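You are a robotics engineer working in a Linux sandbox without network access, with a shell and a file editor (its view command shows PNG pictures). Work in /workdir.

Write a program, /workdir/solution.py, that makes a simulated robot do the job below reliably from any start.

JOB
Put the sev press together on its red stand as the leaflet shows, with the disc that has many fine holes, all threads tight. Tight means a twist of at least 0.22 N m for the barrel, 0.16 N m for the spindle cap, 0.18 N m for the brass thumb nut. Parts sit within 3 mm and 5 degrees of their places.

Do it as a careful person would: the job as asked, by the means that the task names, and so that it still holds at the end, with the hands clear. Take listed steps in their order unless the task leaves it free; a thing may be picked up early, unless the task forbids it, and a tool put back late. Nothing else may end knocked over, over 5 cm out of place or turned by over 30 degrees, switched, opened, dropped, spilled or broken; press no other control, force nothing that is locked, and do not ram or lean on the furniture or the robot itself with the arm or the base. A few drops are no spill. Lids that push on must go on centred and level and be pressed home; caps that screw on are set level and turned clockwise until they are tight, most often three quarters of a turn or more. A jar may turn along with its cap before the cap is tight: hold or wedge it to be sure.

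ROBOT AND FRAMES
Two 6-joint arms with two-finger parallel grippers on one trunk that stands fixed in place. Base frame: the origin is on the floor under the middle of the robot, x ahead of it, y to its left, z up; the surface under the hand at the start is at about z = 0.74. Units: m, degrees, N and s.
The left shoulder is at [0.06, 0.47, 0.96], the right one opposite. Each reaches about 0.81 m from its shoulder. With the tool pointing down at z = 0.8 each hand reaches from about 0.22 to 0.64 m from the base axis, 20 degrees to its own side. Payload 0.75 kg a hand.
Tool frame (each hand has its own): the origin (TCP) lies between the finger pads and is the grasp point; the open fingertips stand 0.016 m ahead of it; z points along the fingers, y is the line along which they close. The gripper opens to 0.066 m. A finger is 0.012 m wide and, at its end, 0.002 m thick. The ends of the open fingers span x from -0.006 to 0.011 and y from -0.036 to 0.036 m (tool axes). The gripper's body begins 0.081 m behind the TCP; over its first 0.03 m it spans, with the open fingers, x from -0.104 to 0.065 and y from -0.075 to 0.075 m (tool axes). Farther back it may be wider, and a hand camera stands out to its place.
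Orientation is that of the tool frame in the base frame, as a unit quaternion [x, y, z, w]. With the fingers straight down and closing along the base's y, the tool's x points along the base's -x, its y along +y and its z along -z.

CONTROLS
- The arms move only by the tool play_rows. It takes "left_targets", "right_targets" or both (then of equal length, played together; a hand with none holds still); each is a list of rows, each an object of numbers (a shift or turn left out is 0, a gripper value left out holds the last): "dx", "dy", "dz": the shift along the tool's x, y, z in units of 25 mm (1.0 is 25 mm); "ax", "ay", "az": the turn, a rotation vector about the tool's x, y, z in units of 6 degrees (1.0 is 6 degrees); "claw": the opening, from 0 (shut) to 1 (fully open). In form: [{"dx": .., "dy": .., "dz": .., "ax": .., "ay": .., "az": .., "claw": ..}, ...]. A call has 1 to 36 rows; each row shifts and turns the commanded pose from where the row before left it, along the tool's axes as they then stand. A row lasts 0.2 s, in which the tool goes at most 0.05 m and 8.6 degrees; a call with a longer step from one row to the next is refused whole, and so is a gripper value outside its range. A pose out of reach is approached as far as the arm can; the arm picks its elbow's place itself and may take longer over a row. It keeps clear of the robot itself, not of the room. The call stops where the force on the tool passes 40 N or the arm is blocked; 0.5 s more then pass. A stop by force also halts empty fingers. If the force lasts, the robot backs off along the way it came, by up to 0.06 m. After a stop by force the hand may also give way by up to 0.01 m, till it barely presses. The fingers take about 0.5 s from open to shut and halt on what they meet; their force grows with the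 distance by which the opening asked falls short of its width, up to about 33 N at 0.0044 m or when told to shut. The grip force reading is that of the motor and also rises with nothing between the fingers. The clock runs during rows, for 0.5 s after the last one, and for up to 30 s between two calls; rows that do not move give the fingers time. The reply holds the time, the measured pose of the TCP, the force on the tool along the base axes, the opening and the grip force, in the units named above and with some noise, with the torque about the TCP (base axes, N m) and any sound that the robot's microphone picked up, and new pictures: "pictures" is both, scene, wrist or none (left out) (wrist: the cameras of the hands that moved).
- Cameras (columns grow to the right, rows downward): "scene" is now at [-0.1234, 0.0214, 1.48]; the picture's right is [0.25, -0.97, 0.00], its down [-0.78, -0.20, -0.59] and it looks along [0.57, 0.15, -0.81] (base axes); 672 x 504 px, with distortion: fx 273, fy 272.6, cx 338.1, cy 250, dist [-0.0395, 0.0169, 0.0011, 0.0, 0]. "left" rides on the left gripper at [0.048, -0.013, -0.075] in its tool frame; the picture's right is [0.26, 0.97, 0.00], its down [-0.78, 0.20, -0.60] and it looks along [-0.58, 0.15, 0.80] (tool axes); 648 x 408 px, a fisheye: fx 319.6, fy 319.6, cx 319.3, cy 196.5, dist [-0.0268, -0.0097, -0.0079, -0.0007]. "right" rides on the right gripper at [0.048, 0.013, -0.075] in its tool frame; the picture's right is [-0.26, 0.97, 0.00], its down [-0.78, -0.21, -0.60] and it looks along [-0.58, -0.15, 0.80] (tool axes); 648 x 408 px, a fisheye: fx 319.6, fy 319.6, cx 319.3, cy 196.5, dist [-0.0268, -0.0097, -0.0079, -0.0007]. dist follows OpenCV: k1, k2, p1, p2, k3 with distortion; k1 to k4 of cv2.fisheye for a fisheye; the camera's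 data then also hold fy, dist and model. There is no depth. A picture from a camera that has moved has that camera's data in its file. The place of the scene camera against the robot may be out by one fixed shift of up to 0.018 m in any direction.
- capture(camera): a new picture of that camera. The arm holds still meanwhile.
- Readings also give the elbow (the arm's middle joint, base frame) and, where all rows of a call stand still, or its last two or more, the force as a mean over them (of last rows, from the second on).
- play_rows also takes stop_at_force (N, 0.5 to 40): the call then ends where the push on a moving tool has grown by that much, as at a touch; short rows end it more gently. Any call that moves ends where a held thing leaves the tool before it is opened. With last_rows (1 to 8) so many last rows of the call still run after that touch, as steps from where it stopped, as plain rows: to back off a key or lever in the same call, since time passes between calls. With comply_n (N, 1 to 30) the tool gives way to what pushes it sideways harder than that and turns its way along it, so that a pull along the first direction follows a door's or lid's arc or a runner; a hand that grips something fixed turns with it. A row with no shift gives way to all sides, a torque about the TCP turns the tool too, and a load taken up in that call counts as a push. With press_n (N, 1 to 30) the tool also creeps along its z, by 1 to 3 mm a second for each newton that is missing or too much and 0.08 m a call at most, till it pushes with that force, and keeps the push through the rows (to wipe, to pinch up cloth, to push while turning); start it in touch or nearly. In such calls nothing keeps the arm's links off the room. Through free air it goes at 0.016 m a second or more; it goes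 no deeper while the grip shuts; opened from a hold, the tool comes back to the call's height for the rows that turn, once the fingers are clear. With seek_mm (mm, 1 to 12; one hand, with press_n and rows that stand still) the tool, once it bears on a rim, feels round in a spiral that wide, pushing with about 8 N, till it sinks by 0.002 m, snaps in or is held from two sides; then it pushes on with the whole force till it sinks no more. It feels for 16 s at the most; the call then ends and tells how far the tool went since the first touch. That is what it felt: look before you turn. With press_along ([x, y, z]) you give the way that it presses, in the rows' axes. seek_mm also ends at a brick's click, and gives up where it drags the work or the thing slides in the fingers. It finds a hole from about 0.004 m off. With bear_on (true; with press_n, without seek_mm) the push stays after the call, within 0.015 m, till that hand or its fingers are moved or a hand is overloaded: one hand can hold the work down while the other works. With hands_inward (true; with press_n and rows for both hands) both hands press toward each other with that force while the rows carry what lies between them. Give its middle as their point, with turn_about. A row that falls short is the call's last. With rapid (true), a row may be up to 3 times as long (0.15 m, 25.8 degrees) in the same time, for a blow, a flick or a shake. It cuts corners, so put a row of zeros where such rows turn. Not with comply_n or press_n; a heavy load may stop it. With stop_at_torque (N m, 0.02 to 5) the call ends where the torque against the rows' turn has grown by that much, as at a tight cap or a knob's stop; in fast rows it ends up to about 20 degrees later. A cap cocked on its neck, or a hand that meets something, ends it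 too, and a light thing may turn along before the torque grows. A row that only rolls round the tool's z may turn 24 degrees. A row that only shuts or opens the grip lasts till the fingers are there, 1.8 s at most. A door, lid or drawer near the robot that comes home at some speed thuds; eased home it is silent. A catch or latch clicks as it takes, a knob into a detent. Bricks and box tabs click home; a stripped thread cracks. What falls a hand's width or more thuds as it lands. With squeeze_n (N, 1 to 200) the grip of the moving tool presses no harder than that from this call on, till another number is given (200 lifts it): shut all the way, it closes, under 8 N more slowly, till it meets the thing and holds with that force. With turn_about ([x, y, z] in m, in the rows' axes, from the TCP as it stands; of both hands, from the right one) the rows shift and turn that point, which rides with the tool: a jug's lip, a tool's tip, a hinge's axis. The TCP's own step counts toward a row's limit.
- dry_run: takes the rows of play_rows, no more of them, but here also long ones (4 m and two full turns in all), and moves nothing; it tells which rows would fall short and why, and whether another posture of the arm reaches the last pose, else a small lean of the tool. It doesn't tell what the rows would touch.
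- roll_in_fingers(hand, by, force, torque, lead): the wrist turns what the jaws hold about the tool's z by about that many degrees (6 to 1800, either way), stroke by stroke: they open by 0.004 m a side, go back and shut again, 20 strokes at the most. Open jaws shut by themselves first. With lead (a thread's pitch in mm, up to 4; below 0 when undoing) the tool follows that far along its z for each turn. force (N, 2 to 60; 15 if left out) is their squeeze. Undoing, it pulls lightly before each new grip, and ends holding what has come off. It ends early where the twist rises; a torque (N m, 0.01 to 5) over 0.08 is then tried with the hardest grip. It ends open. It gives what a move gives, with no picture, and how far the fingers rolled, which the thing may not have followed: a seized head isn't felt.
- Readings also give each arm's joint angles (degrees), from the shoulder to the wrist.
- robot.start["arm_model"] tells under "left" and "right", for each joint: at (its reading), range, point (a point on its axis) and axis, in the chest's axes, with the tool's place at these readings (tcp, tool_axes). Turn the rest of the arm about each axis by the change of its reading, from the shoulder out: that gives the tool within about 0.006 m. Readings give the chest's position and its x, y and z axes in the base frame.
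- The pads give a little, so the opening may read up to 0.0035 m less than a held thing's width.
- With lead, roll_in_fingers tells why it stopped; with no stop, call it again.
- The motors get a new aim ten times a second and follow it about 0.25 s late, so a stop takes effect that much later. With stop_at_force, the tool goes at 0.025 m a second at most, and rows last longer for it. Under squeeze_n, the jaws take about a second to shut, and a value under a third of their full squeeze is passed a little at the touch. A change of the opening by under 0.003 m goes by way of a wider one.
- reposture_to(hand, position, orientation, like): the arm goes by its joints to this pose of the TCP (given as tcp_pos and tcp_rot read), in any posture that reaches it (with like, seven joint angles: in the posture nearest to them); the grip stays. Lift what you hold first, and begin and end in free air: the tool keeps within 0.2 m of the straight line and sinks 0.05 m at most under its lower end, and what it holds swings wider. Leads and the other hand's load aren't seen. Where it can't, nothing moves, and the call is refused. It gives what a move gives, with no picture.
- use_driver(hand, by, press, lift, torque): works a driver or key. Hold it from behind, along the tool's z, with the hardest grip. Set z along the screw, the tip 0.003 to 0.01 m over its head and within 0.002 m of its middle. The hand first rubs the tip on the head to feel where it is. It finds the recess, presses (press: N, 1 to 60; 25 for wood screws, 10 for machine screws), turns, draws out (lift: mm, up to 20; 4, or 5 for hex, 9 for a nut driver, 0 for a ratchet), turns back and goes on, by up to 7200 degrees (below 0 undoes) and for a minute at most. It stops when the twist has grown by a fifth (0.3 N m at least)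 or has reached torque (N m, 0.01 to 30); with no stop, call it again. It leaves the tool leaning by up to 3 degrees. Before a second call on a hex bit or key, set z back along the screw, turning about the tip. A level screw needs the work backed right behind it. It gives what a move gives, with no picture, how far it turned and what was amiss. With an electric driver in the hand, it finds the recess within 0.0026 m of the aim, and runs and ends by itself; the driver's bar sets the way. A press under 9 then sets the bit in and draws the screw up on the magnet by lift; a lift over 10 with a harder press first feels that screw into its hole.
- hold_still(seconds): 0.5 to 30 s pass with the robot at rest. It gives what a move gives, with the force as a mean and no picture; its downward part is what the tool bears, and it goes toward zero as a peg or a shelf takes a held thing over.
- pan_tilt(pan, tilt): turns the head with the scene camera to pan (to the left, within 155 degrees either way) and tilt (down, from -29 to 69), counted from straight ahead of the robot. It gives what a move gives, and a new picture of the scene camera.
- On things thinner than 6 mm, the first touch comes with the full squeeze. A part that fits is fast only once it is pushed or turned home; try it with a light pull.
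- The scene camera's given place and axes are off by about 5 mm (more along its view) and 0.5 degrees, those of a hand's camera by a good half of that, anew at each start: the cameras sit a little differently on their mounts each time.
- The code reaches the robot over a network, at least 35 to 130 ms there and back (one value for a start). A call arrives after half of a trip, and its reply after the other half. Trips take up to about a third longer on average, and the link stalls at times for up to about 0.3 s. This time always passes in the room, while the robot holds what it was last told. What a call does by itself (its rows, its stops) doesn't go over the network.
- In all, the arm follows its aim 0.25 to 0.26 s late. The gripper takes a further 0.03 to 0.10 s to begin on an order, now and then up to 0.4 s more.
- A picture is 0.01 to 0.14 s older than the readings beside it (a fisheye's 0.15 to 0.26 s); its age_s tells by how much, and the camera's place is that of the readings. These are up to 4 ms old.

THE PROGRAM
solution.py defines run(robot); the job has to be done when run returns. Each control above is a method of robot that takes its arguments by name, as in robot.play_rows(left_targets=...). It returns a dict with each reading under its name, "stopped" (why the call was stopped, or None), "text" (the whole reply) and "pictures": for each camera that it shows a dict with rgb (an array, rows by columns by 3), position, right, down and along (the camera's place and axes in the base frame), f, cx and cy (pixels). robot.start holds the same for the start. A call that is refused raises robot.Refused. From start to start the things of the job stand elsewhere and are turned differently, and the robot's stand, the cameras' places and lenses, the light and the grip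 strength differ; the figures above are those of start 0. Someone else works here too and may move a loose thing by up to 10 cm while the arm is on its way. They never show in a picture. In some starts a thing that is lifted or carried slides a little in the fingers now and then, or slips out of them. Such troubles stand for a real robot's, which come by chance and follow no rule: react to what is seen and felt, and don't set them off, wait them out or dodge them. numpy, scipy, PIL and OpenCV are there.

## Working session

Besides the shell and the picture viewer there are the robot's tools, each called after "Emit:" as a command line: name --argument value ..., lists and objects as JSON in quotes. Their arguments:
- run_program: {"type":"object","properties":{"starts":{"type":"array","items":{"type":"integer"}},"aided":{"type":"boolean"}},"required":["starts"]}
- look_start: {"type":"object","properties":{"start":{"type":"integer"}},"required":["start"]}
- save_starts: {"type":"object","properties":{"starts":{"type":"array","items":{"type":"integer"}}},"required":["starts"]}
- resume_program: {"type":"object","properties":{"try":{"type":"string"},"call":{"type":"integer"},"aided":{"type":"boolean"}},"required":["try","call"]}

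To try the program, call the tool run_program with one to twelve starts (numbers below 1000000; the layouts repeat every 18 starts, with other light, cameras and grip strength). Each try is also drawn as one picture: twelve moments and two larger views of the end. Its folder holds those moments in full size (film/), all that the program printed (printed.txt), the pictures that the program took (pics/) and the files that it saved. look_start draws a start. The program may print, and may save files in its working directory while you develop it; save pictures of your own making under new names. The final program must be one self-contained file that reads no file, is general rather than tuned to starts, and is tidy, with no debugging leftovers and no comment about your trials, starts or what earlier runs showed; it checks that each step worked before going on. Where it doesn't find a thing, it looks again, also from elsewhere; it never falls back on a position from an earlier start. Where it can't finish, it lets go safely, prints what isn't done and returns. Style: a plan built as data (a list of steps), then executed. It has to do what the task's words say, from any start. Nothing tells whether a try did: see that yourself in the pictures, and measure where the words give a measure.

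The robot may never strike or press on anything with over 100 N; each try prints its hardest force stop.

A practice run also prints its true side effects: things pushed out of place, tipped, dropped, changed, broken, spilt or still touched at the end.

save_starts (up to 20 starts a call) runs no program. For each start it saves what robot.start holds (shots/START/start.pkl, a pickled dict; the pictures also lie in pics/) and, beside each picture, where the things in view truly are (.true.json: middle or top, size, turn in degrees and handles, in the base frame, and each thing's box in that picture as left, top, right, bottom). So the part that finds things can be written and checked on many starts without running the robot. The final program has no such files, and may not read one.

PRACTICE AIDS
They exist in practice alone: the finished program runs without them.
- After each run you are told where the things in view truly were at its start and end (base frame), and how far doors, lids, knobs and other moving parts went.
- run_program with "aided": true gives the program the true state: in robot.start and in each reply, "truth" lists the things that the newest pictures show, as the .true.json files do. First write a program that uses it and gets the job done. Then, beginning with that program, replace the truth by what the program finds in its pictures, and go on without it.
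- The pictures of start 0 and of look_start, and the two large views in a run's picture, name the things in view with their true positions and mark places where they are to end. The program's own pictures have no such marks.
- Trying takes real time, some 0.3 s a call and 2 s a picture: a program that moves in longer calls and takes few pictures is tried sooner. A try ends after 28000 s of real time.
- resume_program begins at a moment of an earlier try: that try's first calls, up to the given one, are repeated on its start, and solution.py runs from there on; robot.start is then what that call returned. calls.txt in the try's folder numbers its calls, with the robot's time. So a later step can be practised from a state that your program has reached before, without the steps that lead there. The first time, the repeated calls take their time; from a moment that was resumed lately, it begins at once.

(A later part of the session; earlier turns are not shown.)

```bash
cd /workdir && cat src/3_arm.py src/4_cell.py
```

```text
# ---------------------------------------------------------------- arms

class Trouble(Exception):
    """A step did not work out."""


JOINTS = [0, 1, 3, 4, 5, 6]
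OPEN = 0.066


class Chain:
    """Kinematics of one arm."""

    def __init__(self, model, chest):
        self.home = np.radians(model["at"])[JOINTS]
        self.low, self.high = (np.radians(model["range"])[JOINTS] + (5 * DEG, -5 * DEG)).T
        self.low[2], self.low[4] = 24 * DEG, 24 * DEG  # keeps off the stretched elbow and the straight wrist
        self.points = moved(chest, np.array(model["point"])[JOINTS])
        axes = np.array(model["axis"])[JOINTS] @ chest[:3, :3].T
        self.axes = axes / norm(axes, axis=1)[:, None]
        self.tool = chest @ frame(Rotation.from_matrix(np.transpose(model["tool_axes"])).as_matrix(), model["tcp"])
        self.shoulder = self.points[1]
        self.length = norm(self.points[2] - self.points[1]) + norm(self.points[4] - self.points[2])
        self.wrist = moved(inv(self.tool), self.points[4])

    def links(self, joints):
        """The tool's pose, and the axis of each joint with a point on it."""
        pose, axes, points = np.eye(4), [], []
        for axis, point, change in zip(self.axes, self.points, joints - self.home):
            axes.append(pose[:3, :3] @ axis)
            points.append(moved(pose, point))
            rotation = cv2.Rodrigues(axis * change)[0]
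            pose = pose @ frame(rotation, point - rotation @ point)
        return pose @ self.tool, np.array(axes), np.array(points)

    def pose(self, joints):
        return self.links(joints)[0]

    def joints(self, goal, joints):
        """The joint angles near the given ones that bring the tool to the goal, or closest to it."""
        for _ in range(25):
            pose, axes, points = self.links(joints)
            error = between(pose, goal)
            if np.abs(error).max() < 1e-6:
                break
            slopes = np.c_[np.cross(axes, pose[:3, 3] - points), axes]
            step = np.linalg.solve(slopes @ slopes.T + 1e-6 * np.eye(6), slopes @ error)
            joints = joints + step * min(1, 0.5 / np.abs(step).max())
            joints[2] = max(joints[2], 14 * DEG)
        return joints

    def posture(self, goal):
        """The elbow-up joint angles for the goal; None if it is out of reach."""
        way = moved(goal, self.wrist) - self.shoulder
        if norm(way) > self.length * np.cos(self.low[2] / 2):
            return None
        roll = wrapped(heading(goal[:3, 1]) - 90 - heading(way))
        joints = self.joints(goal, np.radians([-heading(way), 20, 80, 0, 80, roll]))
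        joints[5] = wrapped(joints[5], 2 * np.pi)
        inside = np.all((self.low < joints) & (joints < self.high))
        return joints if inside and norm(between(self.pose(joints), goal)) < 1e-4 else None


class Arm:
    """One arm with its gripper and camera. Its poses are true ones, not those that the motors read."""

    def __init__(self, robot, readings, side):
        self.robot, self.readings, self.side = robot, readings, side
        self.sign = 1 if side == "left" else -1
        chest = frame(np.transpose(readings["chest axes"]), readings["chest position"])
        self.chain = Chain(readings["arm_model"][side], chest)
        self.mount = self.read_mount = inv(self.read_pose()) @ View(readings["pictures"][side]).place
        self.pictures = 1
        self.offsets = np.zeros(6)
        self.lead = np.zeros(6)
        self.load, self.hold, self.width = None, None, 0

    def reading(self, name):
        return self.readings[f"{self.side}_{name}"]

    def read_pose(self):
        return frame(Rotation.from_quat(self.reading("tcp_rot")).as_matrix(), self.reading("tcp_pos"))

    def joints(self):
        return self.chain.joints(self.read_pose(), np.radians(self.reading("joint angles"))[JOINTS]) + self.offsets

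    def pose(self):
        return self.chain.pose(self.joints())

    def fingers(self):
        return fingers(round(self.reading("width") / MM, 1))

    def look(self):
        view = View(self.robot.capture(camera=self.side)["pictures"][self.side])
        self.pictures += 1
        change = between(self.read_mount, inv(self.read_pose()) @ view.read_place)
        self.read_mount = nudged(self.read_mount, change / self.pictures)
        view.arm, view.joints = self, self.joints()
        view.riders = [(self.fingers(), inv(self.mount))]
        if self.load:
            view.riders.append((SHAPES[self.load], inv(self.mount) @ self.hold))
        return self.placed(view)

    def placed(self, view):
        """Gives the view its true place, as far as the arm is calibrated."""
        view.joints = self.chain.joints(view.read_place @ inv(self.read_mount), view.joints)
        view.place = self.chain.pose(view.joints + self.offsets) @ self.mount
        return view

    def find_mount(self):
        """Tells from the outline of the fingers how the camera sits on the hand."""
        view = self.look()
        view.place, view.riders = np.eye(4), []
        leeway = np.r_[[3 * MM] * 3, [0.15 * DEG] * 3]
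        self.mount = inv(fit([view], self.fingers(), inv(self.mount), leeway, (30, 20, 10, 6, 3, 2)))

    def play(self, rows, **options):
        """Plays the rows; tells why they were stopped, if they were."""
        for first in range(0, len(rows), 36):
            self.readings.update(self.robot.play_rows(**{f"{self.side}_targets": rows[first:first + 36]}, **options))
            if self.readings["stopped"]:
                break
        return self.readings["stopped"]

    def friction(self, joints):
        """By how much each motor's aim must lead its joint to move it backward and forward."""
        stretch = norm((self.chain.links(joints)[2][4] - self.chain.shoulder)[:2])
        back = np.array([0.15, np.interp(stretch, (0.25, 0.58), (0.7, 2.2)), 0.45, 0.2, 0.25, 0.2])
        return -back * DEG, np.array([0.15, 0.5, 0.45, 0.2, 0.25, 0.2]) * DEG

    def follow(self, path, rest=0, **options):
        """Goes through a list of joint angles, with the aim leading by the friction of each joint."""
        start = last = self.joints()
        aims, way = [start + self.lead], np.zeros(6)
        for joints in path:
            back, forward = self.friction(joints)
            way = np.where(np.abs(joints - last) > 0.02 * DEG, np.sign(joints - last), way)
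            wanted = np.where(way > 0, forward, np.where(way < 0, back, np.clip(self.lead, back / 3, forward / 3)))
            aims.append(joints + wanted)
            last = joints
        poses = [self.chain.pose(aim - self.offsets) for aim in aims]
        rows = [row for a, b in zip(poses, poses[1:]) for row in rows_between(a, b)]
        stopped = self.play(rows + [{"dx": 0.0}] * rest, **options)
        short = last - self.joints()
        # Half of a small shortfall is put down to friction, so that the next aim makes up for it.
        self.lead = np.zeros(6) if stopped else wanted + np.clip(short / 2, -0.3 * DEG, 0.3 * DEG)
        return stopped

    def creep(self, goal, **options):
        """One small move, made with no more joints than it needs: each that moves adds its scatter."""
        joints = self.joints()
        pose, axes, points = self.chain.links(joints)
        scale = slack(0.3, 0.8, 0.4, 0.4)
        slopes, error = (np.c_[np.cross(axes, pose[:3, 3] - points), axes] / scale).T, between(pose, goal) / scale
        options_by_cost = []
        for used in product((0, 1), repeat=6):
            step = np.linalg.lstsq(slopes * used, error, rcond=1e-9)[0] * used
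            scatter = np.where(step * self.lead > 0, 0.05, 0.1) * DEG * used
            options_by_cost.append((norm(slopes @ step - error) ** 2 + norm(slopes * scatter) ** 2, step))
        return self.follow([joints + min(options_by_cost, key=lambda pair: pair[0])[1]], **options)

    def trace(self, poses, **options):
        path = [self.joints()]
        for pose in poses:
            path.append(self.chain.joints(pose, path[-1]))
        return self.follow(path[1:], **options)

    def slide(self, goal, pace=0.015, **options):
        """Goes straight to the goal, by the pace in each row."""
        start = self.pose()
        step = between(start, goal)
        count = int(max(norm(step[:3]) / pace, norm(step[3:]) / (6 * DEG))) + 1
        return self.trace([nudged(start, step * (k + 1) / count) for k in range(count)], **options)

    def swing(self, start, goal):
        """Joint angles on the way from one posture to another, eased at both ends."""
        count = int(np.max(np.abs(goal - start) / np.radians([3, 3, 4, 5, 5, 6]))) + 2
        return [start + (goal - start) * (1 - np.cos(np.pi * k / count)) / 2 for k in range(1, count + 1)]

    def settle(self, goal, tolerance, tries=8):
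        """Corrects until the fingertips are within the tolerance sideways and twice that in height."""
        for _ in range(tries):
            error = between(self.pose(), goal)
            if norm(error[:3] * (1, 1, 0.5)) < tolerance and norm(error[3:]) < 1.0 * DEG:
                return True
            self.creep(goal)
        return False

    def push(self):
        """The upward force on the hand, reckoned about the shoulder to leave out the elbow's friction."""
        _, axes, points = self.chain.links(self.joints())
        lever = np.cross(axes[1], points[4] - points[1])
        return lever @ self.reading("contact_force") / lever[2]

    def grip(self, opening, **options):
        self.play([{"claw": float(np.clip(opening / OPEN, 0, 1))}, {"dx": 0.0}], **options)


def rows_between(a, b):
    """Rows for play_rows that take the aim from pose a to pose b."""
    step = between(np.eye(4), inv(a) @ b)
    if norm(step[:3]) > 0.048 or norm(step[3:]) > 8.4 * DEG:
        middle = nudged(a, between(a, b) / 2)
        return rows_between(a, middle) + rows_between(middle, b)
    values = np.r_[step[:3] / 0.025, step[3:] / (6 * DEG)]
    return [dict(zip(("dx", "dy", "dz", "ax", "ay", "az"), values.tolist()))]


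# ---------------------------------------------------------------- the work place

def skeleton(shape, gap):
    """Points on the edges of a shape."""
    return np.vstack([solid.edges(X + Y, gap)[0][::1 + len(solid.corners) // 30] for solid in shape]
                     + [solid.corners for solid in shape if len(solid.corners) <= 12])


PALM_POINTS = MM * np.array([*product(np.linspace(-104, 65, 7), np.linspace(-75, 75, 7), (-81, -125)),
                             *product((35, 55, 75), (-30, -15, 0, 15, 30), (-65, -100))])


@lru_cache(maxsize=None)
def hand_points(opening_mm):
    return np.vstack([skeleton(fingers(opening_mm)[::3], 8 * MM), PALM_POINTS])


def vantage(arm, point, bearing, slant, distance, roll):
    """The pose from which the hand's camera sees the point just past the fingertips.

    The bearing counts from the way that leads from the shoulder to the point.
    """
    tool = turn(Z, heading(point - arm.chain.shoulder) + bearing) @ turn(Y, -slant)
    sight = -tool[:3, 2]
    tool = tool @ turn(Z, roll) @ turn(Y, 19) @ DOWN
    return frame(tool[:3, :3], point - sight * distance - moved(tool, arm.mount[:3, 3]))


class Cell:
    """What is known of the table, and how the arms get about over it."""

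    def __init__(self, robot):
        self.robot = robot
        self.readings = dict(robot.start)
        self.arms = self.left, self.right = [Arm(robot, self.readings, side) for side in ("left", "right")]
        self.worker = self.left
        self.places = {}
        self.mounted = []
        self.swerves = cycle((0, 12, -12))

    # ---- getting about

    def clearance(self, points, without=()):
        """The distance from the points to the table or the nearest thing on it."""
        least = points[:, 2].min() - TABLE
        for name, pose in self.places.items():
            if name not in without:
                local = moved(inv(pose), points)
                low, high = extent(name)
                local = local[np.maximum(low - local, local - high).max(1) < least]
                if len(local):
                    least = min(least, *(solid.distance(local).min() for solid in SHAPES[name]))
        return least

    def room(self, arm, joints, opening=None, without=()):
        """The clearance of the forearm and the hand: as it is with its load, or empty at a given opening."""
        pose, _, points = arm.chain.links(joints)
        forearm = np.linspace(points[2], points[4], 8)
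        limbs = [moved(pose, hand_points(round((opening or arm.reading("width")) / MM))), forearm, forearm - 0.04 * Z]
        if arm.load and not opening:
            limbs.append(moved(pose @ arm.hold, part_points(arm.load)))
        return self.clearance(np.vstack(limbs), without)

    def travel(self, arm, goal, **options):
        """Brings the hand to the goal, no higher over the things than is needed to clear them."""
        start, end = arm.joints(), arm.chain.posture(goal)
        if end is None:
            raise Trouble(f"a pose is out of the {arm.side} arm's reach")
        raise_arm = np.radians([0, -5, 0, 0, 5, 0])

        @lru_cache(maxsize=None)
        def upright_room(last, notches):
            return self.room(arm, (end if last else start) + notches * raise_arm)

        def way(notches):
            corners = [start, start + notches[0] * raise_arm, end + notches[1] * raise_arm, end]
            corners[1:3] = [np.minimum(corner, arm.chain.high) for corner in corners[1:3]]
            return [arm.swing(a, b) if norm(a - b) > DEG / 10 else [b] for a, b in zip(corners, corners[1:])]

        for notches in sorted(product((0, 1, 2, 3, 4, 6, 8), repeat=2), key=sum):
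            rises = [upright_room(last, k) - min(upright_room(last, 0), 15 * MM)
                     for last in (0, 1) for k in range(notches[last] + 1)]
            if min(rises) > -5 * MM and all(self.room(arm, joints) > 20 * MM for joints in way(notches)[1]):
                stopped = arm.follow(sum(way(notches), []), **options)
                if stopped:
                    raise Trouble(f"the {arm.side} arm was stopped on its way: {stopped}")
                return
        raise Trouble(f"the {arm.side} arm has no clear way")

    def park(self, arm):
        rest = shift(0.33, 0.56 * arm.sign, 1.0) @ DOWN
        if norm(between(arm.pose(), rest)[:3]) > 0.04:
            self.travel(arm, rest)

    def other(self, arm):
        return self.right if arm is self.left else self.left

    def view_from(self, arm, point, bearing, slant, nearest, roll):
        """A picture of the point from as near as the arm gets in this direction, or None."""
        self.park(self.other(arm))
        for distance in np.arange(nearest, 0.5, 0.025):
            pose = vantage(arm, point, bearing, slant, distance, roll)
            joints = arm.chain.posture(pose)
            if joints is not None and joints[2] > 40 * DEG and self.room(arm, joints) > 50 * MM:
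                self.travel(arm, pose, rest=2)
                return arm.look()
        return None

    # ---- finding the furnishings and calibrating

    def overview(self, pan):
        return View(self.robot.pan_tilt(pan=pan, tilt=52)["pictures"]["scene"])

    def find_furnishings(self):
        """Finds the stand, the trays and the leaflet with the head's camera."""
        sought = {"stand": (range(0, 180, 15), 0.55), "leaflet": (range(-130, -49, 5), 0.6),
                  "green tray": (range(-180, 0, 6), 0.5), "grey tray": (range(-180, 0, 6), 0.5)}
        for arm in self.arms:
            self.park(arm)
        for pan in (8, 30, -15):
            view = self.overview(pan)
            for name, (yaws, enough) in list(sought.items()):
                spots = [shift(x, y, TABLE) for x in (0.36, 0.54, 0.72) for y in np.arange(-0.3, 0.61, 0.18)]
                if name == "grey tray" and "green tray" in self.places:
                    spots = [spot for spot in spots if norm(between(spot, self.places["green tray"])[:2]) > 0.2]
                poses = [spot @ turn(Z, yaw) for spot in spots for yaw in yaws]
                found = search([view], SHAPES[name], poses, 0.1, 10 * MM, slack(10, 3, 0.5, 10))
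                if found.share > enough:
                    self.places[name] = found.pose
                    del sought[name]
            if not sought:
                break
        if "stand" in sought:
            raise Trouble("the red stand is not to be seen")

    def calibrate(self):
        """Finds the errors of the joint readings from pictures of the stand taken all round it; False if they disagree."""
        rough, seen = self.places["stand"], []
        for arm in (self.left, self.right):
            self.park(self.other(arm))
            arm.grip(OPEN)
            arm.find_mount()
            for count, angles in enumerate(CALIBRATION_VIEWS[arm.side]):
                stand = self.places["stand"]
                view = self.view_from(arm, moved(stand, 0.035 * Z), *angles)
                if view:
                    poses = [shift(z=z) @ stand @ turn(Z, yaw) for yaw in (-8, 0, 8) for z in (-0.015, 0, 0.015)]
                    found = search([view], SHAPES["stand"], poses, 0.1, 5 * MM, slack(20, 20, 6, 10))
                    if found.share > 0.5:
                        seen += matches([view], SHAPES["stand"], found.pose, 2)
                        self.adjust(seen, (1000, 1000, 2))
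            if sum(view.arm is arm for view, _ in seen) < 3:
                raise Trouble(f"the {arm.side} camera does not see the stand")
        views = [view for view, _ in seen]
        ends = [self.places["stand"] @ turn(Z, yaw) for yaw in (0, 180)]
        stop, rest = SHAPES["stand"][3:4], SHAPES["stand"][:3] + SHAPES["stand"][4:]
        self.places["stand"] = max(ends, key=lambda pose: sighting(views, stop, pose, [(rest, pose)]).share)
        for reach in (3, 2):
            self.adjust(matches(views, SHAPES["stand"], self.places["stand"], reach), (1,))
        for name in self.places.keys() - {"stand"}:
            self.places[name] = shift(*between(rough, self.places["stand"])[:2]) @ self.places[name]
        return sum(sighting([view], SHAPES["stand"], self.places["stand"]).share < 0.35 for view in views) < 2

    def adjust(self, seen, tolerances):
        """Fits the joint offsets of both arms and the stand's pose to the edges seen."""
        stand = shift(*self.places["stand"][:2, 3], TABLE) @ turn(Z, heading(self.places["stand"][:3, 0]))
        leeway = np.r_[np.radians([0.7, 0.7, 0.7, 4, 4, 4] * 2), slack(30, 0.5, 0.05, 10)]

        def errors(x):
            offsets = {self.left: x[:6], self.right: x[6:12]}
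            for view, _ in seen:
                view.place = view.arm.chain.pose(view.joints + offsets[view.arm]) @ view.arm.mount
            return np.concatenate([view.errors(edges, nudged(stand, x[12:])) for view, edges in seen])

        for view, _ in seen:
            view.arm.placed(view)
        unknowns = np.r_[self.left.offsets, self.right.offsets, np.zeros(6)]
        weights = 0.2 * np.concatenate([edges.weights * edges.strengths for _, edges in seen])
        for tolerance in tolerances:
            unknowns = solve(errors, weights, unknowns, leeway, tolerance)
        self.left.offsets, self.right.offsets = unknowns[:6], unknowns[6:12]
        self.places["stand"] = nudged(stand, unknowns[12:])
        for view, _ in seen:
            view.arm.placed(view)


# bearing, slant, least distance, roll
CALIBRATION_VIEWS = {
    "left": [(0, 20, 0.28, 0), (45, 38, 0.24, -30), (20, 25, 0.22, 55), (90, 15, 0.22, 30),
             (0, 45, 0.24, 0), (-45, 38, 0.24, 30), (-20, 25, 0.22, -55), (-90, 15, 0.22, -30), (0, 0, 0.22, 0)],
    "right": [(0, 45, 0.26, 0), (-25, 48, 0.24, 10), (-15, 42, 0.24, -50), (0, 55, 0.24, 0),
              (20, 48, 0.24, -10), (10, 42, 0.24, 50), (0, 35, 0.22, 0)],
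}


@lru_cache(maxsize=None)
def part_points(name):
    return skeleton(SHAPES[name], 10 * MM)


@lru_cache(maxsize=None)
def corners(name):
    return np.vstack([solid.corners for solid in SHAPES[name]])


@lru_cache(maxsize=None)
def extent(name):
    return corners(name).min(0), corners(name).max(0)
```

```bash
cd /workdir && cat src/5_finding.py src/6_handling.py
```

```text
# ---------------------------------------------------------------- finding the parts

FIRM, LEVEL, LOOSE = slack(0.5, 0.3, 0.05, 0.2), slack(5, 1.5, 0.1, 15), slack(5, 8, 8, 15)
WIDE = (18, 12, 8, 5, 3, 2)
SURE, LIKELY = 0.5, 0.36
MANY = 16
POST = 14 * MM
SURVEY = {"right": [(0.35, -0.03), (0.55, -0.08), (0.45, -0.17), (0.55, -0.3), (0.42, -0.35), (0.33, -0.2)],
          "left": [(0.42, 0.52), (0.35, 0.32), (0.5, 0.32), (0.5, 0.08), (0.33, 0.08)]}
TILES = [np.array([x, y, TABLE]) for x in (0.28, 0.4, 0.52, 0.63) for y in np.arange(-0.36, 0.65, 0.12)]


def middle(name, pose):
    return moved(pose, np.mean(extent(name), axis=0))


def rests(name, leans):
    """The poses in which the part can lie at these leans, with its middle over the origin."""
    for tip in leans:
        pose = turn(X, tip)
        pose = shift(*-middle(name, pose)[:2], -moved(pose, corners(name))[:, 2].min()) @ pose
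        period = PARTS[name].alike or (360 if tip % 180 else 1)
        yield from (turn(Z, yaw) @ pose for yaw in range(0, period, 6 if name in ("pan", "handle") else 15))
    if name in DISCS:
        yield shift(z=POST)


def best_views(views, points, least=0.05):
    rated = sorted(((view.sight(points), view) for view in views), key=lambda pair: -pair[0])
    return [view for sight, view in rated[:3] if sight > least]


def credit(found):
    """The evidence for a sighting, with the benefit of the doubt for an upright part."""
    return found.evidence + 5 * (lean(found.pose) < 20) - 100 * (found.share < 0.3)


def holes(views, pose):
    """How many small dark spots the disc shows in the view that shows most."""
    counts = [0]
    points = grid(0.024, MM / 2)
    for view in best_views(views, moved(pose, part_points("disc"))):
        face = sample(view.rgb, view.project(moved(pose, points + 2 * MM * Z))).sum(1).reshape(97, 97)
        dips = 1 - face / cv2.morphologyEx(face + 1, cv2.MORPH_CLOSE, np.ones((11, 11)))
        dips *= norm(points, axis=1).reshape(97, 97) < 0.02
        counts.append(cv2.connectedComponents((dips > max(0.04, 0.4 * dips.max())).astype(np.uint8))[0] - 1)
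    return max(counts)


class Finder(Cell):
    """Keeps track of where the parts and the press are."""

    def floors(self, points):
        """The height of the table, tray or press under each point."""
        fixed = [(SHAPES[name], pose) for name, pose in self.places.items() if name not in PARTS or name in self.mounted]
        points = points * (1, 1, 0) + TABLE * Z
        eye = points.mean(0) + 8 * Z
        return TABLE + 8 * np.maximum(0, 1 - cast(fixed, eye, points)[0] / norm(points - eye, axis=1))

    def around(self, name, pose):
        """The shapes that may hide some of the named thing."""
        reach = 0.12 + norm(extent(name)[1][:2])
        return [(SHAPES[other], place) for other, place in self.places.items()
                if other != name and "tray" not in other and norm(between(pose, place)[:2]) < reach]

    def appraise(self, name, views, pose):
        """Fits the thing in each view by itself, since their places don't agree to the millimetre."""
        shape, others = SHAPES[name], self.around(name, pose)
        found = [sighting([view], shape, fit([view], shape, pose, LEVEL, others=others), others)
                 for view in best_views(views, moved(pose, part_points(name)))]
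        best = max(found, key=lambda one: one.evidence, default=Sighting(pose))
        return Sighting(best.pose, sum(one.due for one in found), sum(one.seen for one in found))

    def seek(self, name, views, tiles, leans, radius=0.06):
        """The best sighting of the part round the given spots, where no other loose part is known to be."""
        rated, step = [], 5 * MM if radius > 0.03 else 2.5 * MM
        for tile in tiles:
            shifts = grid(radius, step)
            for other in self.places.keys() & PARTS.keys() - {name, *self.mounted}:
                away = norm((tile + shifts - self.places[other][:3, 3])[:, :2], axis=1)
                shifts = shifts[away > extent(other)[1][1] + extent(name)[1][1] - 8 * MM]
            useful = best_views(views, tile + shifts) if len(shifts) else []
            if useful:
                shifts[:, 2] = self.floors(tile + shifts) - TABLE
                poses = [shift(*tile[:2], TABLE) @ rest for rest in rests(name, leans)]
                rated += peaks(useful, SHAPES[name], poses, shifts, step)
        poses = [pose for tip in leans for pose in likeliest([p for p in rated if abs(lean(p[1]) - tip) < 1], 5)]
        found = sorted((self.appraise(name, views, pose) for pose in poses), key=credit, reverse=True)
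        best = found[0] if found else Sighting(np.eye(4))
        for pose in [one.pose for one in found[:2] if best.share < 0.85]:
            useful = best_views(views, moved(pose, part_points(name)))
            if len(useful) > 1:
                askew = self.appraise(name, views, fit(useful, SHAPES[name], pose, LOOSE, WIDE, self.around(name, pose)))
                if askew.share > found[0].share + 0.07:
                    best = max(best, askew, key=credit)
        return best

    def survey(self):
        """Seeks the parts that are missing all over the table, from new sides till all are found."""
        for bearing in (0, 35, -35):
            if PARTS.keys() <= self.places.keys():
                return
            views = []
            for arm in (self.right, self.left):
                views += [self.view_from(arm, np.r_[spot, TABLE], bearing, 25, 0.3, 0) for spot in SURVEY[arm.side]]
            views = [view for view in views if view]
            self.review(views)
            for name in PARTS:
                if name not in self.places:
                    found = self.seek(name, views, TILES, (0,))
                    if found.share < SURE:
                        found = max(found, self.seek(name, views, TILES, PARTS[name].falls), key=lambda one: one.share)
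                    if found.share > (LIKELY if bearing else SURE - 0.05):
                        self.places[name] = found.pose
            loose = [name for name in DISCS if name in self.places and name not in self.mounted]
            self.places.update(zip(loose, sorted(map(self.places.get, loose), key=lambda pose: -holes(views, pose))))

    def close_views(self, point, slant=30, distance=0.17, arm=None):
        """Two pictures of the point from different sides, which change from one time to the next."""
        arm = arm or min(self.arms, key=lambda one: norm(point - one.chain.shoulder) - 0.04 * one.sign)
        views, swerve = [], next(self.swerves)
        for bearing, lower in ((-38, 0), (38, 0), (-25, 12), (25, 12), (0, 0), (0, 20)):
            view = self.view_from(arm, point, bearing + swerve, slant + lower, distance, 0)
            views += [view] if view else []
            if len(views) == 2:
                break
        return views

    def locate(self, name):
        """Makes sure from close by where and how the part lies; seeks farther if it has gone."""
        leans = (0, *PARTS[name].falls)
        for _ in range(4):
            self.survey()
            if name not in self.places:
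                break
            spot = middle(name, self.places[name])
            views = self.close_views(spot, distance=0.15 + norm(extent(name)[1] - extent(name)[0]) / 2)
            self.review(views, [name])
            found = self.seek(name, views, [spot], leans, 0.03)
            enough = LIKELY if norm((middle(name, found.pose) - spot)[:2]) < 6 * MM else SURE
            if found.share > enough + 0.05 and (name != "disc" or holes(views, found.pose) > MANY):
                self.places[name] = found.pose
                return
            found = self.seek(name, views, spot + grid(0.12, 0.12), leans)
            if found.share > LIKELY and norm(middle(name, found.pose) - spot) > 5 * MM:
                self.places[name] = found.pose
            else:
                del self.places[name]
        raise Trouble(f"the {name} is not to be found")

    def confirm(self, name, view):
        """Corrects the part's place by a last look from where the hand is about to take it."""
        pose = self.places[name]
        poses = [spun(pose, yaw) for yaw in (range(-12, 13, 3) if PARTS[name].alike else [0])]
        found = search([view], SHAPES[name], poses, 12 * MM, 1.5 * MM, LEVEL, others=self.around(name, pose))
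        if found.share < LIKELY:
            raise Trouble(f"the {name} is no longer where it was")
        self.places[name] = found.pose

    def review(self, views, without=()):
        """Follows the things that these views show well, in case they have been moved."""
        for name in self.places.keys() - {"leaflet", *self.mounted, *without}:
            pose = self.places[name]
            useful = best_views(views, moved(pose, part_points(name)), 0.25)
            found = self.appraise(name, useful, pose)
            if useful and found.share < SURE:
                yaws = [*range(-24, 25, 6), *[90] * ("tray" in name)]
                found = search(useful, SHAPES[name], [spun(pose, yaw) for yaw in yaws],
                               0.03 if name in DISCS else 0.11, 5 * MM, LEVEL, others=self.around(name, pose))
                found = self.appraise(name, useful, found.pose)
                if found.share > SURE + 0.1 and found.evidence > 15:
                    self.put_down(name, found.pose)
            elif useful and name != "stand":
                self.put_down(name, found.pose)

    def put_down(self, name, seen):
        """Notes that the thing has slid and turned to where it is seen, with all that is mounted on it."""
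        pose = self.places[name]
        change = nudged(pose, between(pose, seen) * (1, 1, 0, 0, 0, 1)) @ inv(pose)
        for each in [name, *self.mounted] if name == "stand" else [name]:
            self.places[each] = change @ self.places[each]

    def press(self, origin):
        """The shape of the stand with all that is mounted on it, about this origin."""
        return [solid.moved(inv(origin) @ self.places[name]) for name in ["stand", *self.mounted]
                if name not in ("disc", "piston") for solid in SHAPES[name]]

    def find_press(self, views, height, others=(), widely=True):
        """Corrects the place of the press so that it is truest at this height; returns how far it was off."""
        centre = self.places["stand"] @ shift(z=height)
        shape = self.press(centre)
        found = sighting(views, shape, fit(views, shape, centre, FIRM, others=others), others)
        searches = [(12 * MM, [0]), (0.11, range(-32, 33, 8))] if widely else []
        for radius, yaws in searches:
            if found.share < 0.7:
                poses = [centre @ turn(Z, yaw) for yaw in yaws]
                rival = search(views, shape, poses, radius, radius / 22, slack(5, 0.5, 0.05, 5), others=others)
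                if rival.share > max(SURE, found.share + 0.1) and rival.evidence > max(found.evidence, 0) + 20:
                    found = rival
        if found.share > LIKELY:
            self.put_down("stand", found.pose)
        elif widely and found.due > 40:
            raise Trouble("the press is no longer where it was")
        return norm(between(centre, self.places["stand"])[:2])

    def locate_press(self):
        """Looks at the press from two sides with an empty hand."""
        height = max(moved(self.places[name], corners(name))[:, 2].max() for name in ["stand", *self.mounted]) - TABLE
        self.find_press(self.close_views(moved(self.places["stand"], height / 2 * Z), 35, 0.25, self.left), height)

# ---------------------------------------------------------------- picking up and setting down

PINCH = shift(0.0028, 0, 0.0126)
TOUCH = 12.0
TILTS = range(-40, 41, 10)


@dataclass
class Grip:
    """A way to take a part: its pose in the hand, the kind of that hold, and the openings."""
    arm: Arm
    name: str
    hold: np.ndarray
    kind: tuple
    width: float
    opening: float
    effort: float

    def tool(self, pose):
        return pose @ inv(self.hold)


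def stretch(arm, tools):
    """For one pose of the tool or many: 0 while the arm is at ease, 1 at the end of its reach."""
    share = norm((tools @ np.r_[arm.chain.wrist, 1])[..., :3] - arm.chain.shoulder, axis=-1) / arm.chain.length
    return np.maximum(0, (share - 0.86) / (0.978 - 0.86)) ** 2


def pinches(name, pose):
    """The point, the directions of shutting and the width for taking the part as it lies."""
    part, axis = PARTS[name], pose[:3, 2]
    point = moved(pose, np.array(part.pinch) * MM)
    if lean(pose) > 25:
        point[2] = max(point[2], moved(pose, corners(name))[:, 2].min() + 9 * MM)
    if 25 < lean(pose) < 155 and part.thick:
        return middle(name, pose) + (part.width / 2 - 6) * MM * Z, [axis, -axis], part.thick * MM
    if 25 < lean(pose) < 155:
        return point, [np.cross(axis, Z), np.cross(Z, axis)], part.width * MM
    return point, [(pose @ turn(Z, yaw))[:3, 1] for yaw in part.closings or range(0, 360, 15)], part.width * MM


def holds(name, pose, tilts, cants=(0,)):
    """The kind and the hold of each way to take the part as it lies.

    The hand tilts about the line of shutting and cants across it. Holds of one kind serve alike at the press.
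    """
    point, directions, _ = pinches(name, pose)
    for (index, across), tilt, cant in product(enumerate(directions), tilts, cants):
        level = turn(Z, heading(across) - 90) @ turn(X, 90 - angle(across, Z) + cant)
        tool = shift(*point) @ level @ turn(Y, tilt) @ DOWN @ inv(PINCH)
        yield (tilt, index * (PARTS[name].alike == 360)), inv(tool) @ pose


def tallness(name):
    """How far the hand must draw back to be clear of the part."""
    return 0.045 + extent(name)[1][2] - PARTS[name].pinch[2] * MM


class Handler(Finder):
    """Picks parts up and sets them down."""

    def effort(self, arm, tool, opening, without):
        """How awkward it is to have the hand at this pose and to draw it back from there."""
        postures = [arm.chain.posture(tool @ shift(z=-back)) for back in (0, 0.03)] if stretch(arm, tool) < 1 else [None]
        if any(joints is None or self.room(arm, joints, opening, without) < 0 for joints in postures):
            return np.inf
        cramped = max(0, 1 - self.room(arm, postures[0], opening + 6 * MM, without) / (3 * MM))
        return stretch(arm, tool) + cramped + 0.4 * (postures[0][5] / np.pi) ** 2 + (lean(tool @ DOWN) / 45) ** 2

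    def grips(self, arm, name, tilts, cants=(0,)):
        """The possible grips of the part where it lies, the easiest first."""
        pose, found = self.places[name], []
        width = pinches(name, pose)[2]
        for kind, hold in holds(name, pose, tilts, cants):
            tool, palm = pose @ inv(hold), moved(inv(hold), PALM_POINTS)
            if (min(solid.distance(palm).min() for solid in SHAPES[name]) > 10 * MM
                    and stretch(arm, tool @ shift(z=-tallness(name))) < 0.95):
                for margin in (14, 9, 6):
                    opening = min(OPEN, width + margin * MM)
                    effort = self.effort(arm, tool, opening, [name]) + (14 - margin) / 10
                    if effort < np.inf:
                        found.append(Grip(arm, name, hold, kind, width, opening, effort))
                        break
        return sorted(found, key=lambda grip: grip.effort)

    def pick(self, grip, lift=0.03):
        arm, name = grip.arm, grip.name
        self.park(self.other(arm))
        self.travel(arm, grip.tool(self.places[name]) @ shift(z=-tallness(name)), rest=2)
        self.confirm(name, arm.look())
        arm.slide(grip.tool(self.places[name]) @ shift(z=-min(0.035, tallness(name) - 0.03)), rest=2)
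        self.confirm(name, arm.look())
        tool = grip.tool(self.places[name])
        arm.grip(grip.opening)
        arm.settle(tool @ shift(z=-norm(between(arm.pose(), tool)[:3])), 1.2 * MM, 3)
        if self.advance(arm, tool, -tool[:3, 2], (16, 9, 4, 1)) > 4:
            raise Trouble(f"the fingers met something before they were round the {name}")
        if arm.push() < TOUCH:
            arm.settle(tool, 0.8 * MM, 3)
        self.shut_on(arm, name, grip.width)
        arm.slide(shift(z=lift) @ arm.pose(), rest=2)
        self.check_load(arm)

    def shut_on(self, arm, name, width):
        arm.grip(0)
        if abs(arm.reading("width") + MM - width) > 3.5 * MM:
            arm.grip(width + 12 * MM)
            raise Trouble(f"the fingers missed the {name}")
        arm.load, arm.hold, arm.width = name, inv(arm.pose()) @ self.places.pop(name), arm.reading("width")

    def advance(self, arm, tool, back, distances):
        """Nears the pose from the side that back points to, by way of the distances (mm), till the hand touches.

        Returns the distance that is left.
        """
        def left():
            return between(tool, arm.pose())[:3] @ back / MM

        for distance in distances:
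            if distance < left() + 1:
                move = arm.slide if left() - distance > 8 else arm.creep
                if move(shift(*(back * distance * MM)) @ tool) or arm.push() > TOUCH:
                    break
        return left()

    def withdraw(self, arm, distance):
        arm.slide(arm.pose() @ shift(z=-distance))
        arm.grip(OPEN)

    def feel_load(self, arm):
        if arm.load and arm.reading("width") < arm.width - 4 * MM:
            name, arm.load = arm.load, None
            spot = middle(name, arm.pose() @ arm.hold)
            self.places[name] = shift(*spot[:2], self.floors(spot[None])[0])
            raise Trouble(f"the {name} slipped out of the fingers")

    def check_load(self, arm):
        """Sees whether the part is still in the fingers, and how it sits there."""
        self.feel_load(arm)
        view, shape = arm.look(), SHAPES[arm.load]
        place, view.place = view.place, arm.mount
        starts = [shift(x, 0, z) @ arm.hold for x, z in ((0, 0), (-0.004, 0), (0.004, 0), (0, 0.006))]
        steady = sighting([view], shape, fit([view], shape, arm.hold, slack(2, 0.3, 0.1, 3), WIDE[1:]))
        slid = max((sighting([view], shape, fit([view], shape, start, slack(4, 4, 6, 5), WIDE)) for start in starts),
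                   key=lambda found: found.share)
        found = slid if slid.share > steady.share + 0.12 else steady
        arm.hold, view.place, view.riders[-1] = found.pose, place, (shape, inv(arm.mount) @ found.pose)
        if found.share < 0.3:
            raise Trouble(f"the {arm.load} sits askew in the fingers")
        return view

    def release(self, arm, gap=14 * MM):
        self.places[arm.load], arm.load = arm.pose() @ arm.hold, None
        arm.grip(arm.reading("width") + gap)

    def before_stand(self, points):
        """How far the points are from the place that the pan needs on its way in."""
        return norm((points - moved(self.places["stand"], -0.13 * Y))[..., :2], axis=-1)

    def free_spots(self, name):
        """Level places among the things on the table."""
        feet = np.vstack([moved(pose, corners(other))[:, :2] for other, pose in self.places.items()])
        spots = np.array(list(product(np.arange(0.24, 0.56, 0.015), np.arange(-0.21, 0.6, 0.015), [1])))
        spots = spots[(spots @ ConvexHull(feet).equations.T).max(1) < -10 * MM]
        if "pan" not in (name, *self.mounted):
            spots = spots[self.before_stand(spots) > 0.12]
        spots[:, 2] = self.floors(spots)
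        return [spot for spot in spots if spot[2] < TABLE + 5 * MM and self.clearance(spot[None] + 0.025 * Z, [name]) > 0.023]

    def fits_at(self, name, goal):
        outline = moved(goal, part_points(name))
        wider = np.vstack([outline + (x, y, 3 * MM) for x, y in product((-0.009, 0.009), repeat=2)])
        return self.clearance(wider, [name]) > 2 * MM

    def layings(self, grip, pose, spots):
        """Poses, with their costs, in which the gripped part could be laid down, as nearly upright as it gets."""
        name, tool = grip.name, grip.tool(pose)
        kinds, next_holds = zip(*holds(name, np.eye(4), TILTS))
        next_tools, next_tilts = inv(np.array(next_holds)), np.abs(kinds)[:, 0]
        axis = np.cross(pose[:3, 2], Z) + 1e-9 * X if lean(pose) < 155 else -np.copysign(1, grip.kind[0]) * tool[:3, 1]
        for rest in [0] + [rest for rest in (15, 30, 50, 70, 90) if rest < lean(pose) - 35]:
            tipped = frame((turn(axis / norm(axis), lean(pose) - rest) @ pose)[:3, :3], 0)
            tipped = shift(*-middle(name, tipped)[:2], -moved(tipped, corners(name))[:, 2].min()) @ tipped
            drop = max(0, MM - moved(grip.tool(tipped), hand_points(round(grip.opening / MM) + 4))[:, 2].min())
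            if drop < 4 * MM:
                for spot, yaw in product(spots, range(0, 360, 30)):
                    goal = shift(*spot + drop * Z) @ turn(Z, yaw) @ tipped
                    tool = grip.tool(goal)
                    away = wrapped(heading(tool[:3, 1]) - 90 - heading(spot - grip.arm.chain.shoulder))
                    cost = np.min(stretch(self.worker, goal @ next_tools) + next_tilts / 12) + stretch(grip.arm, tool)
                    yield cost + grip.effort + rest / 8 + drop / (4 * MM) + 0.4 * (away / 180) ** 2, grip, goal
                return

    def best_laying(self, grips, pose):
        """The grip and the resting pose that leave the part upright and best within the working arm's reach."""
        spots = self.free_spots(grips[0].name) if grips else []
        offers = sorted((offer for grip in grips for offer in self.layings(grip, pose, spots)), key=lambda offer: offer[0])
        for _, grip, goal in offers:
            if (stretch(grip.arm, shift(z=0.04) @ grip.tool(goal)) < 0.9 and self.fits_at(grip.name, goal)
                    and self.effort(grip.arm, grip.tool(goal), grip.opening + 4 * MM, [grip.name]) < np.inf):
                return grip, goal
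        raise Trouble("a part lies where no hand can move it from")

    def lay_down(self, arm, goal):
        name = arm.load
        self.travel(arm, shift(z=0.03) @ goal @ inv(arm.hold), rest=2)
        with suppress(Trouble):
            self.check_load(arm)
        if arm.load:
            self.advance(arm, goal @ inv(arm.hold), Z, (12, 5, 2, 0, -1.5))
            self.release(arm)
            self.places[name] = goal
        self.withdraw(arm, tallness(name))

    def move_nearer(self, name):
        """Stands the part up, if it has fallen, and lays it where the working hand can take it well."""
        easiest = {}
        for cants in ((0,), (-15, 15)):
            for arm in self.arms if not easiest else []:
                for grip in self.grips(arm, name, (-46, *TILTS, 46), cants):
                    easiest.setdefault((arm, grip.kind, round(grip.hold[0, 2]), round(grip.hold[1, 2])), grip)
        grip, goal = self.best_laying(list(easiest.values()), self.places[name])
        self.pick(grip)
        self.lay_down(grip.arm, goal)

    def fetch(self, name, effort_at_press):
        """Gets the part into a hand that reaches the press with it, in a grip that suits its place there."""
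        kinds = dict(holds(name, np.eye(4), TILTS))
        for self.worker in self.arms:
            later = {kind: effort_at_press(hold) for kind, hold in kinds.items()}
            if min(later.values()) < np.inf:
                break
        else:
            raise Trouble(f"no hand gets the {name} to its place")
        for bearable in (1.6, 3.5, 9, 9):
            self.locate(name)
            grips = self.grips(self.worker, name, TILTS) if lean(self.places[name]) < 20 else []
            grip = min(grips, key=lambda one: one.effort + later[one.kind], default=None)
            if grip and grip.effort + later[grip.kind] < min(later.values()) + bearable:
                self.pick(grip)
                return self.worker
            self.move_nearer(name)
        raise Trouble(f"the {name} can't be taken so that it goes into the press")

    def let_go(self, arm):
        """After a trouble: lays down what the hand holds, and clears the hand."""
        with suppress(Trouble):
            self.feel_load(arm)
        if arm.load:
            grip = Grip(arm, arm.load, arm.hold, (0, 0), arm.width, min(OPEN, arm.width + 12 * MM), 0)
            self.lay_down(arm, self.best_laying([grip], arm.pose() @ arm.hold)[1])
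        elif self.room(arm, arm.joints()) < 0.03:
            self.withdraw(arm, 0.05)
        else:
            arm.grip(OPEN)
```

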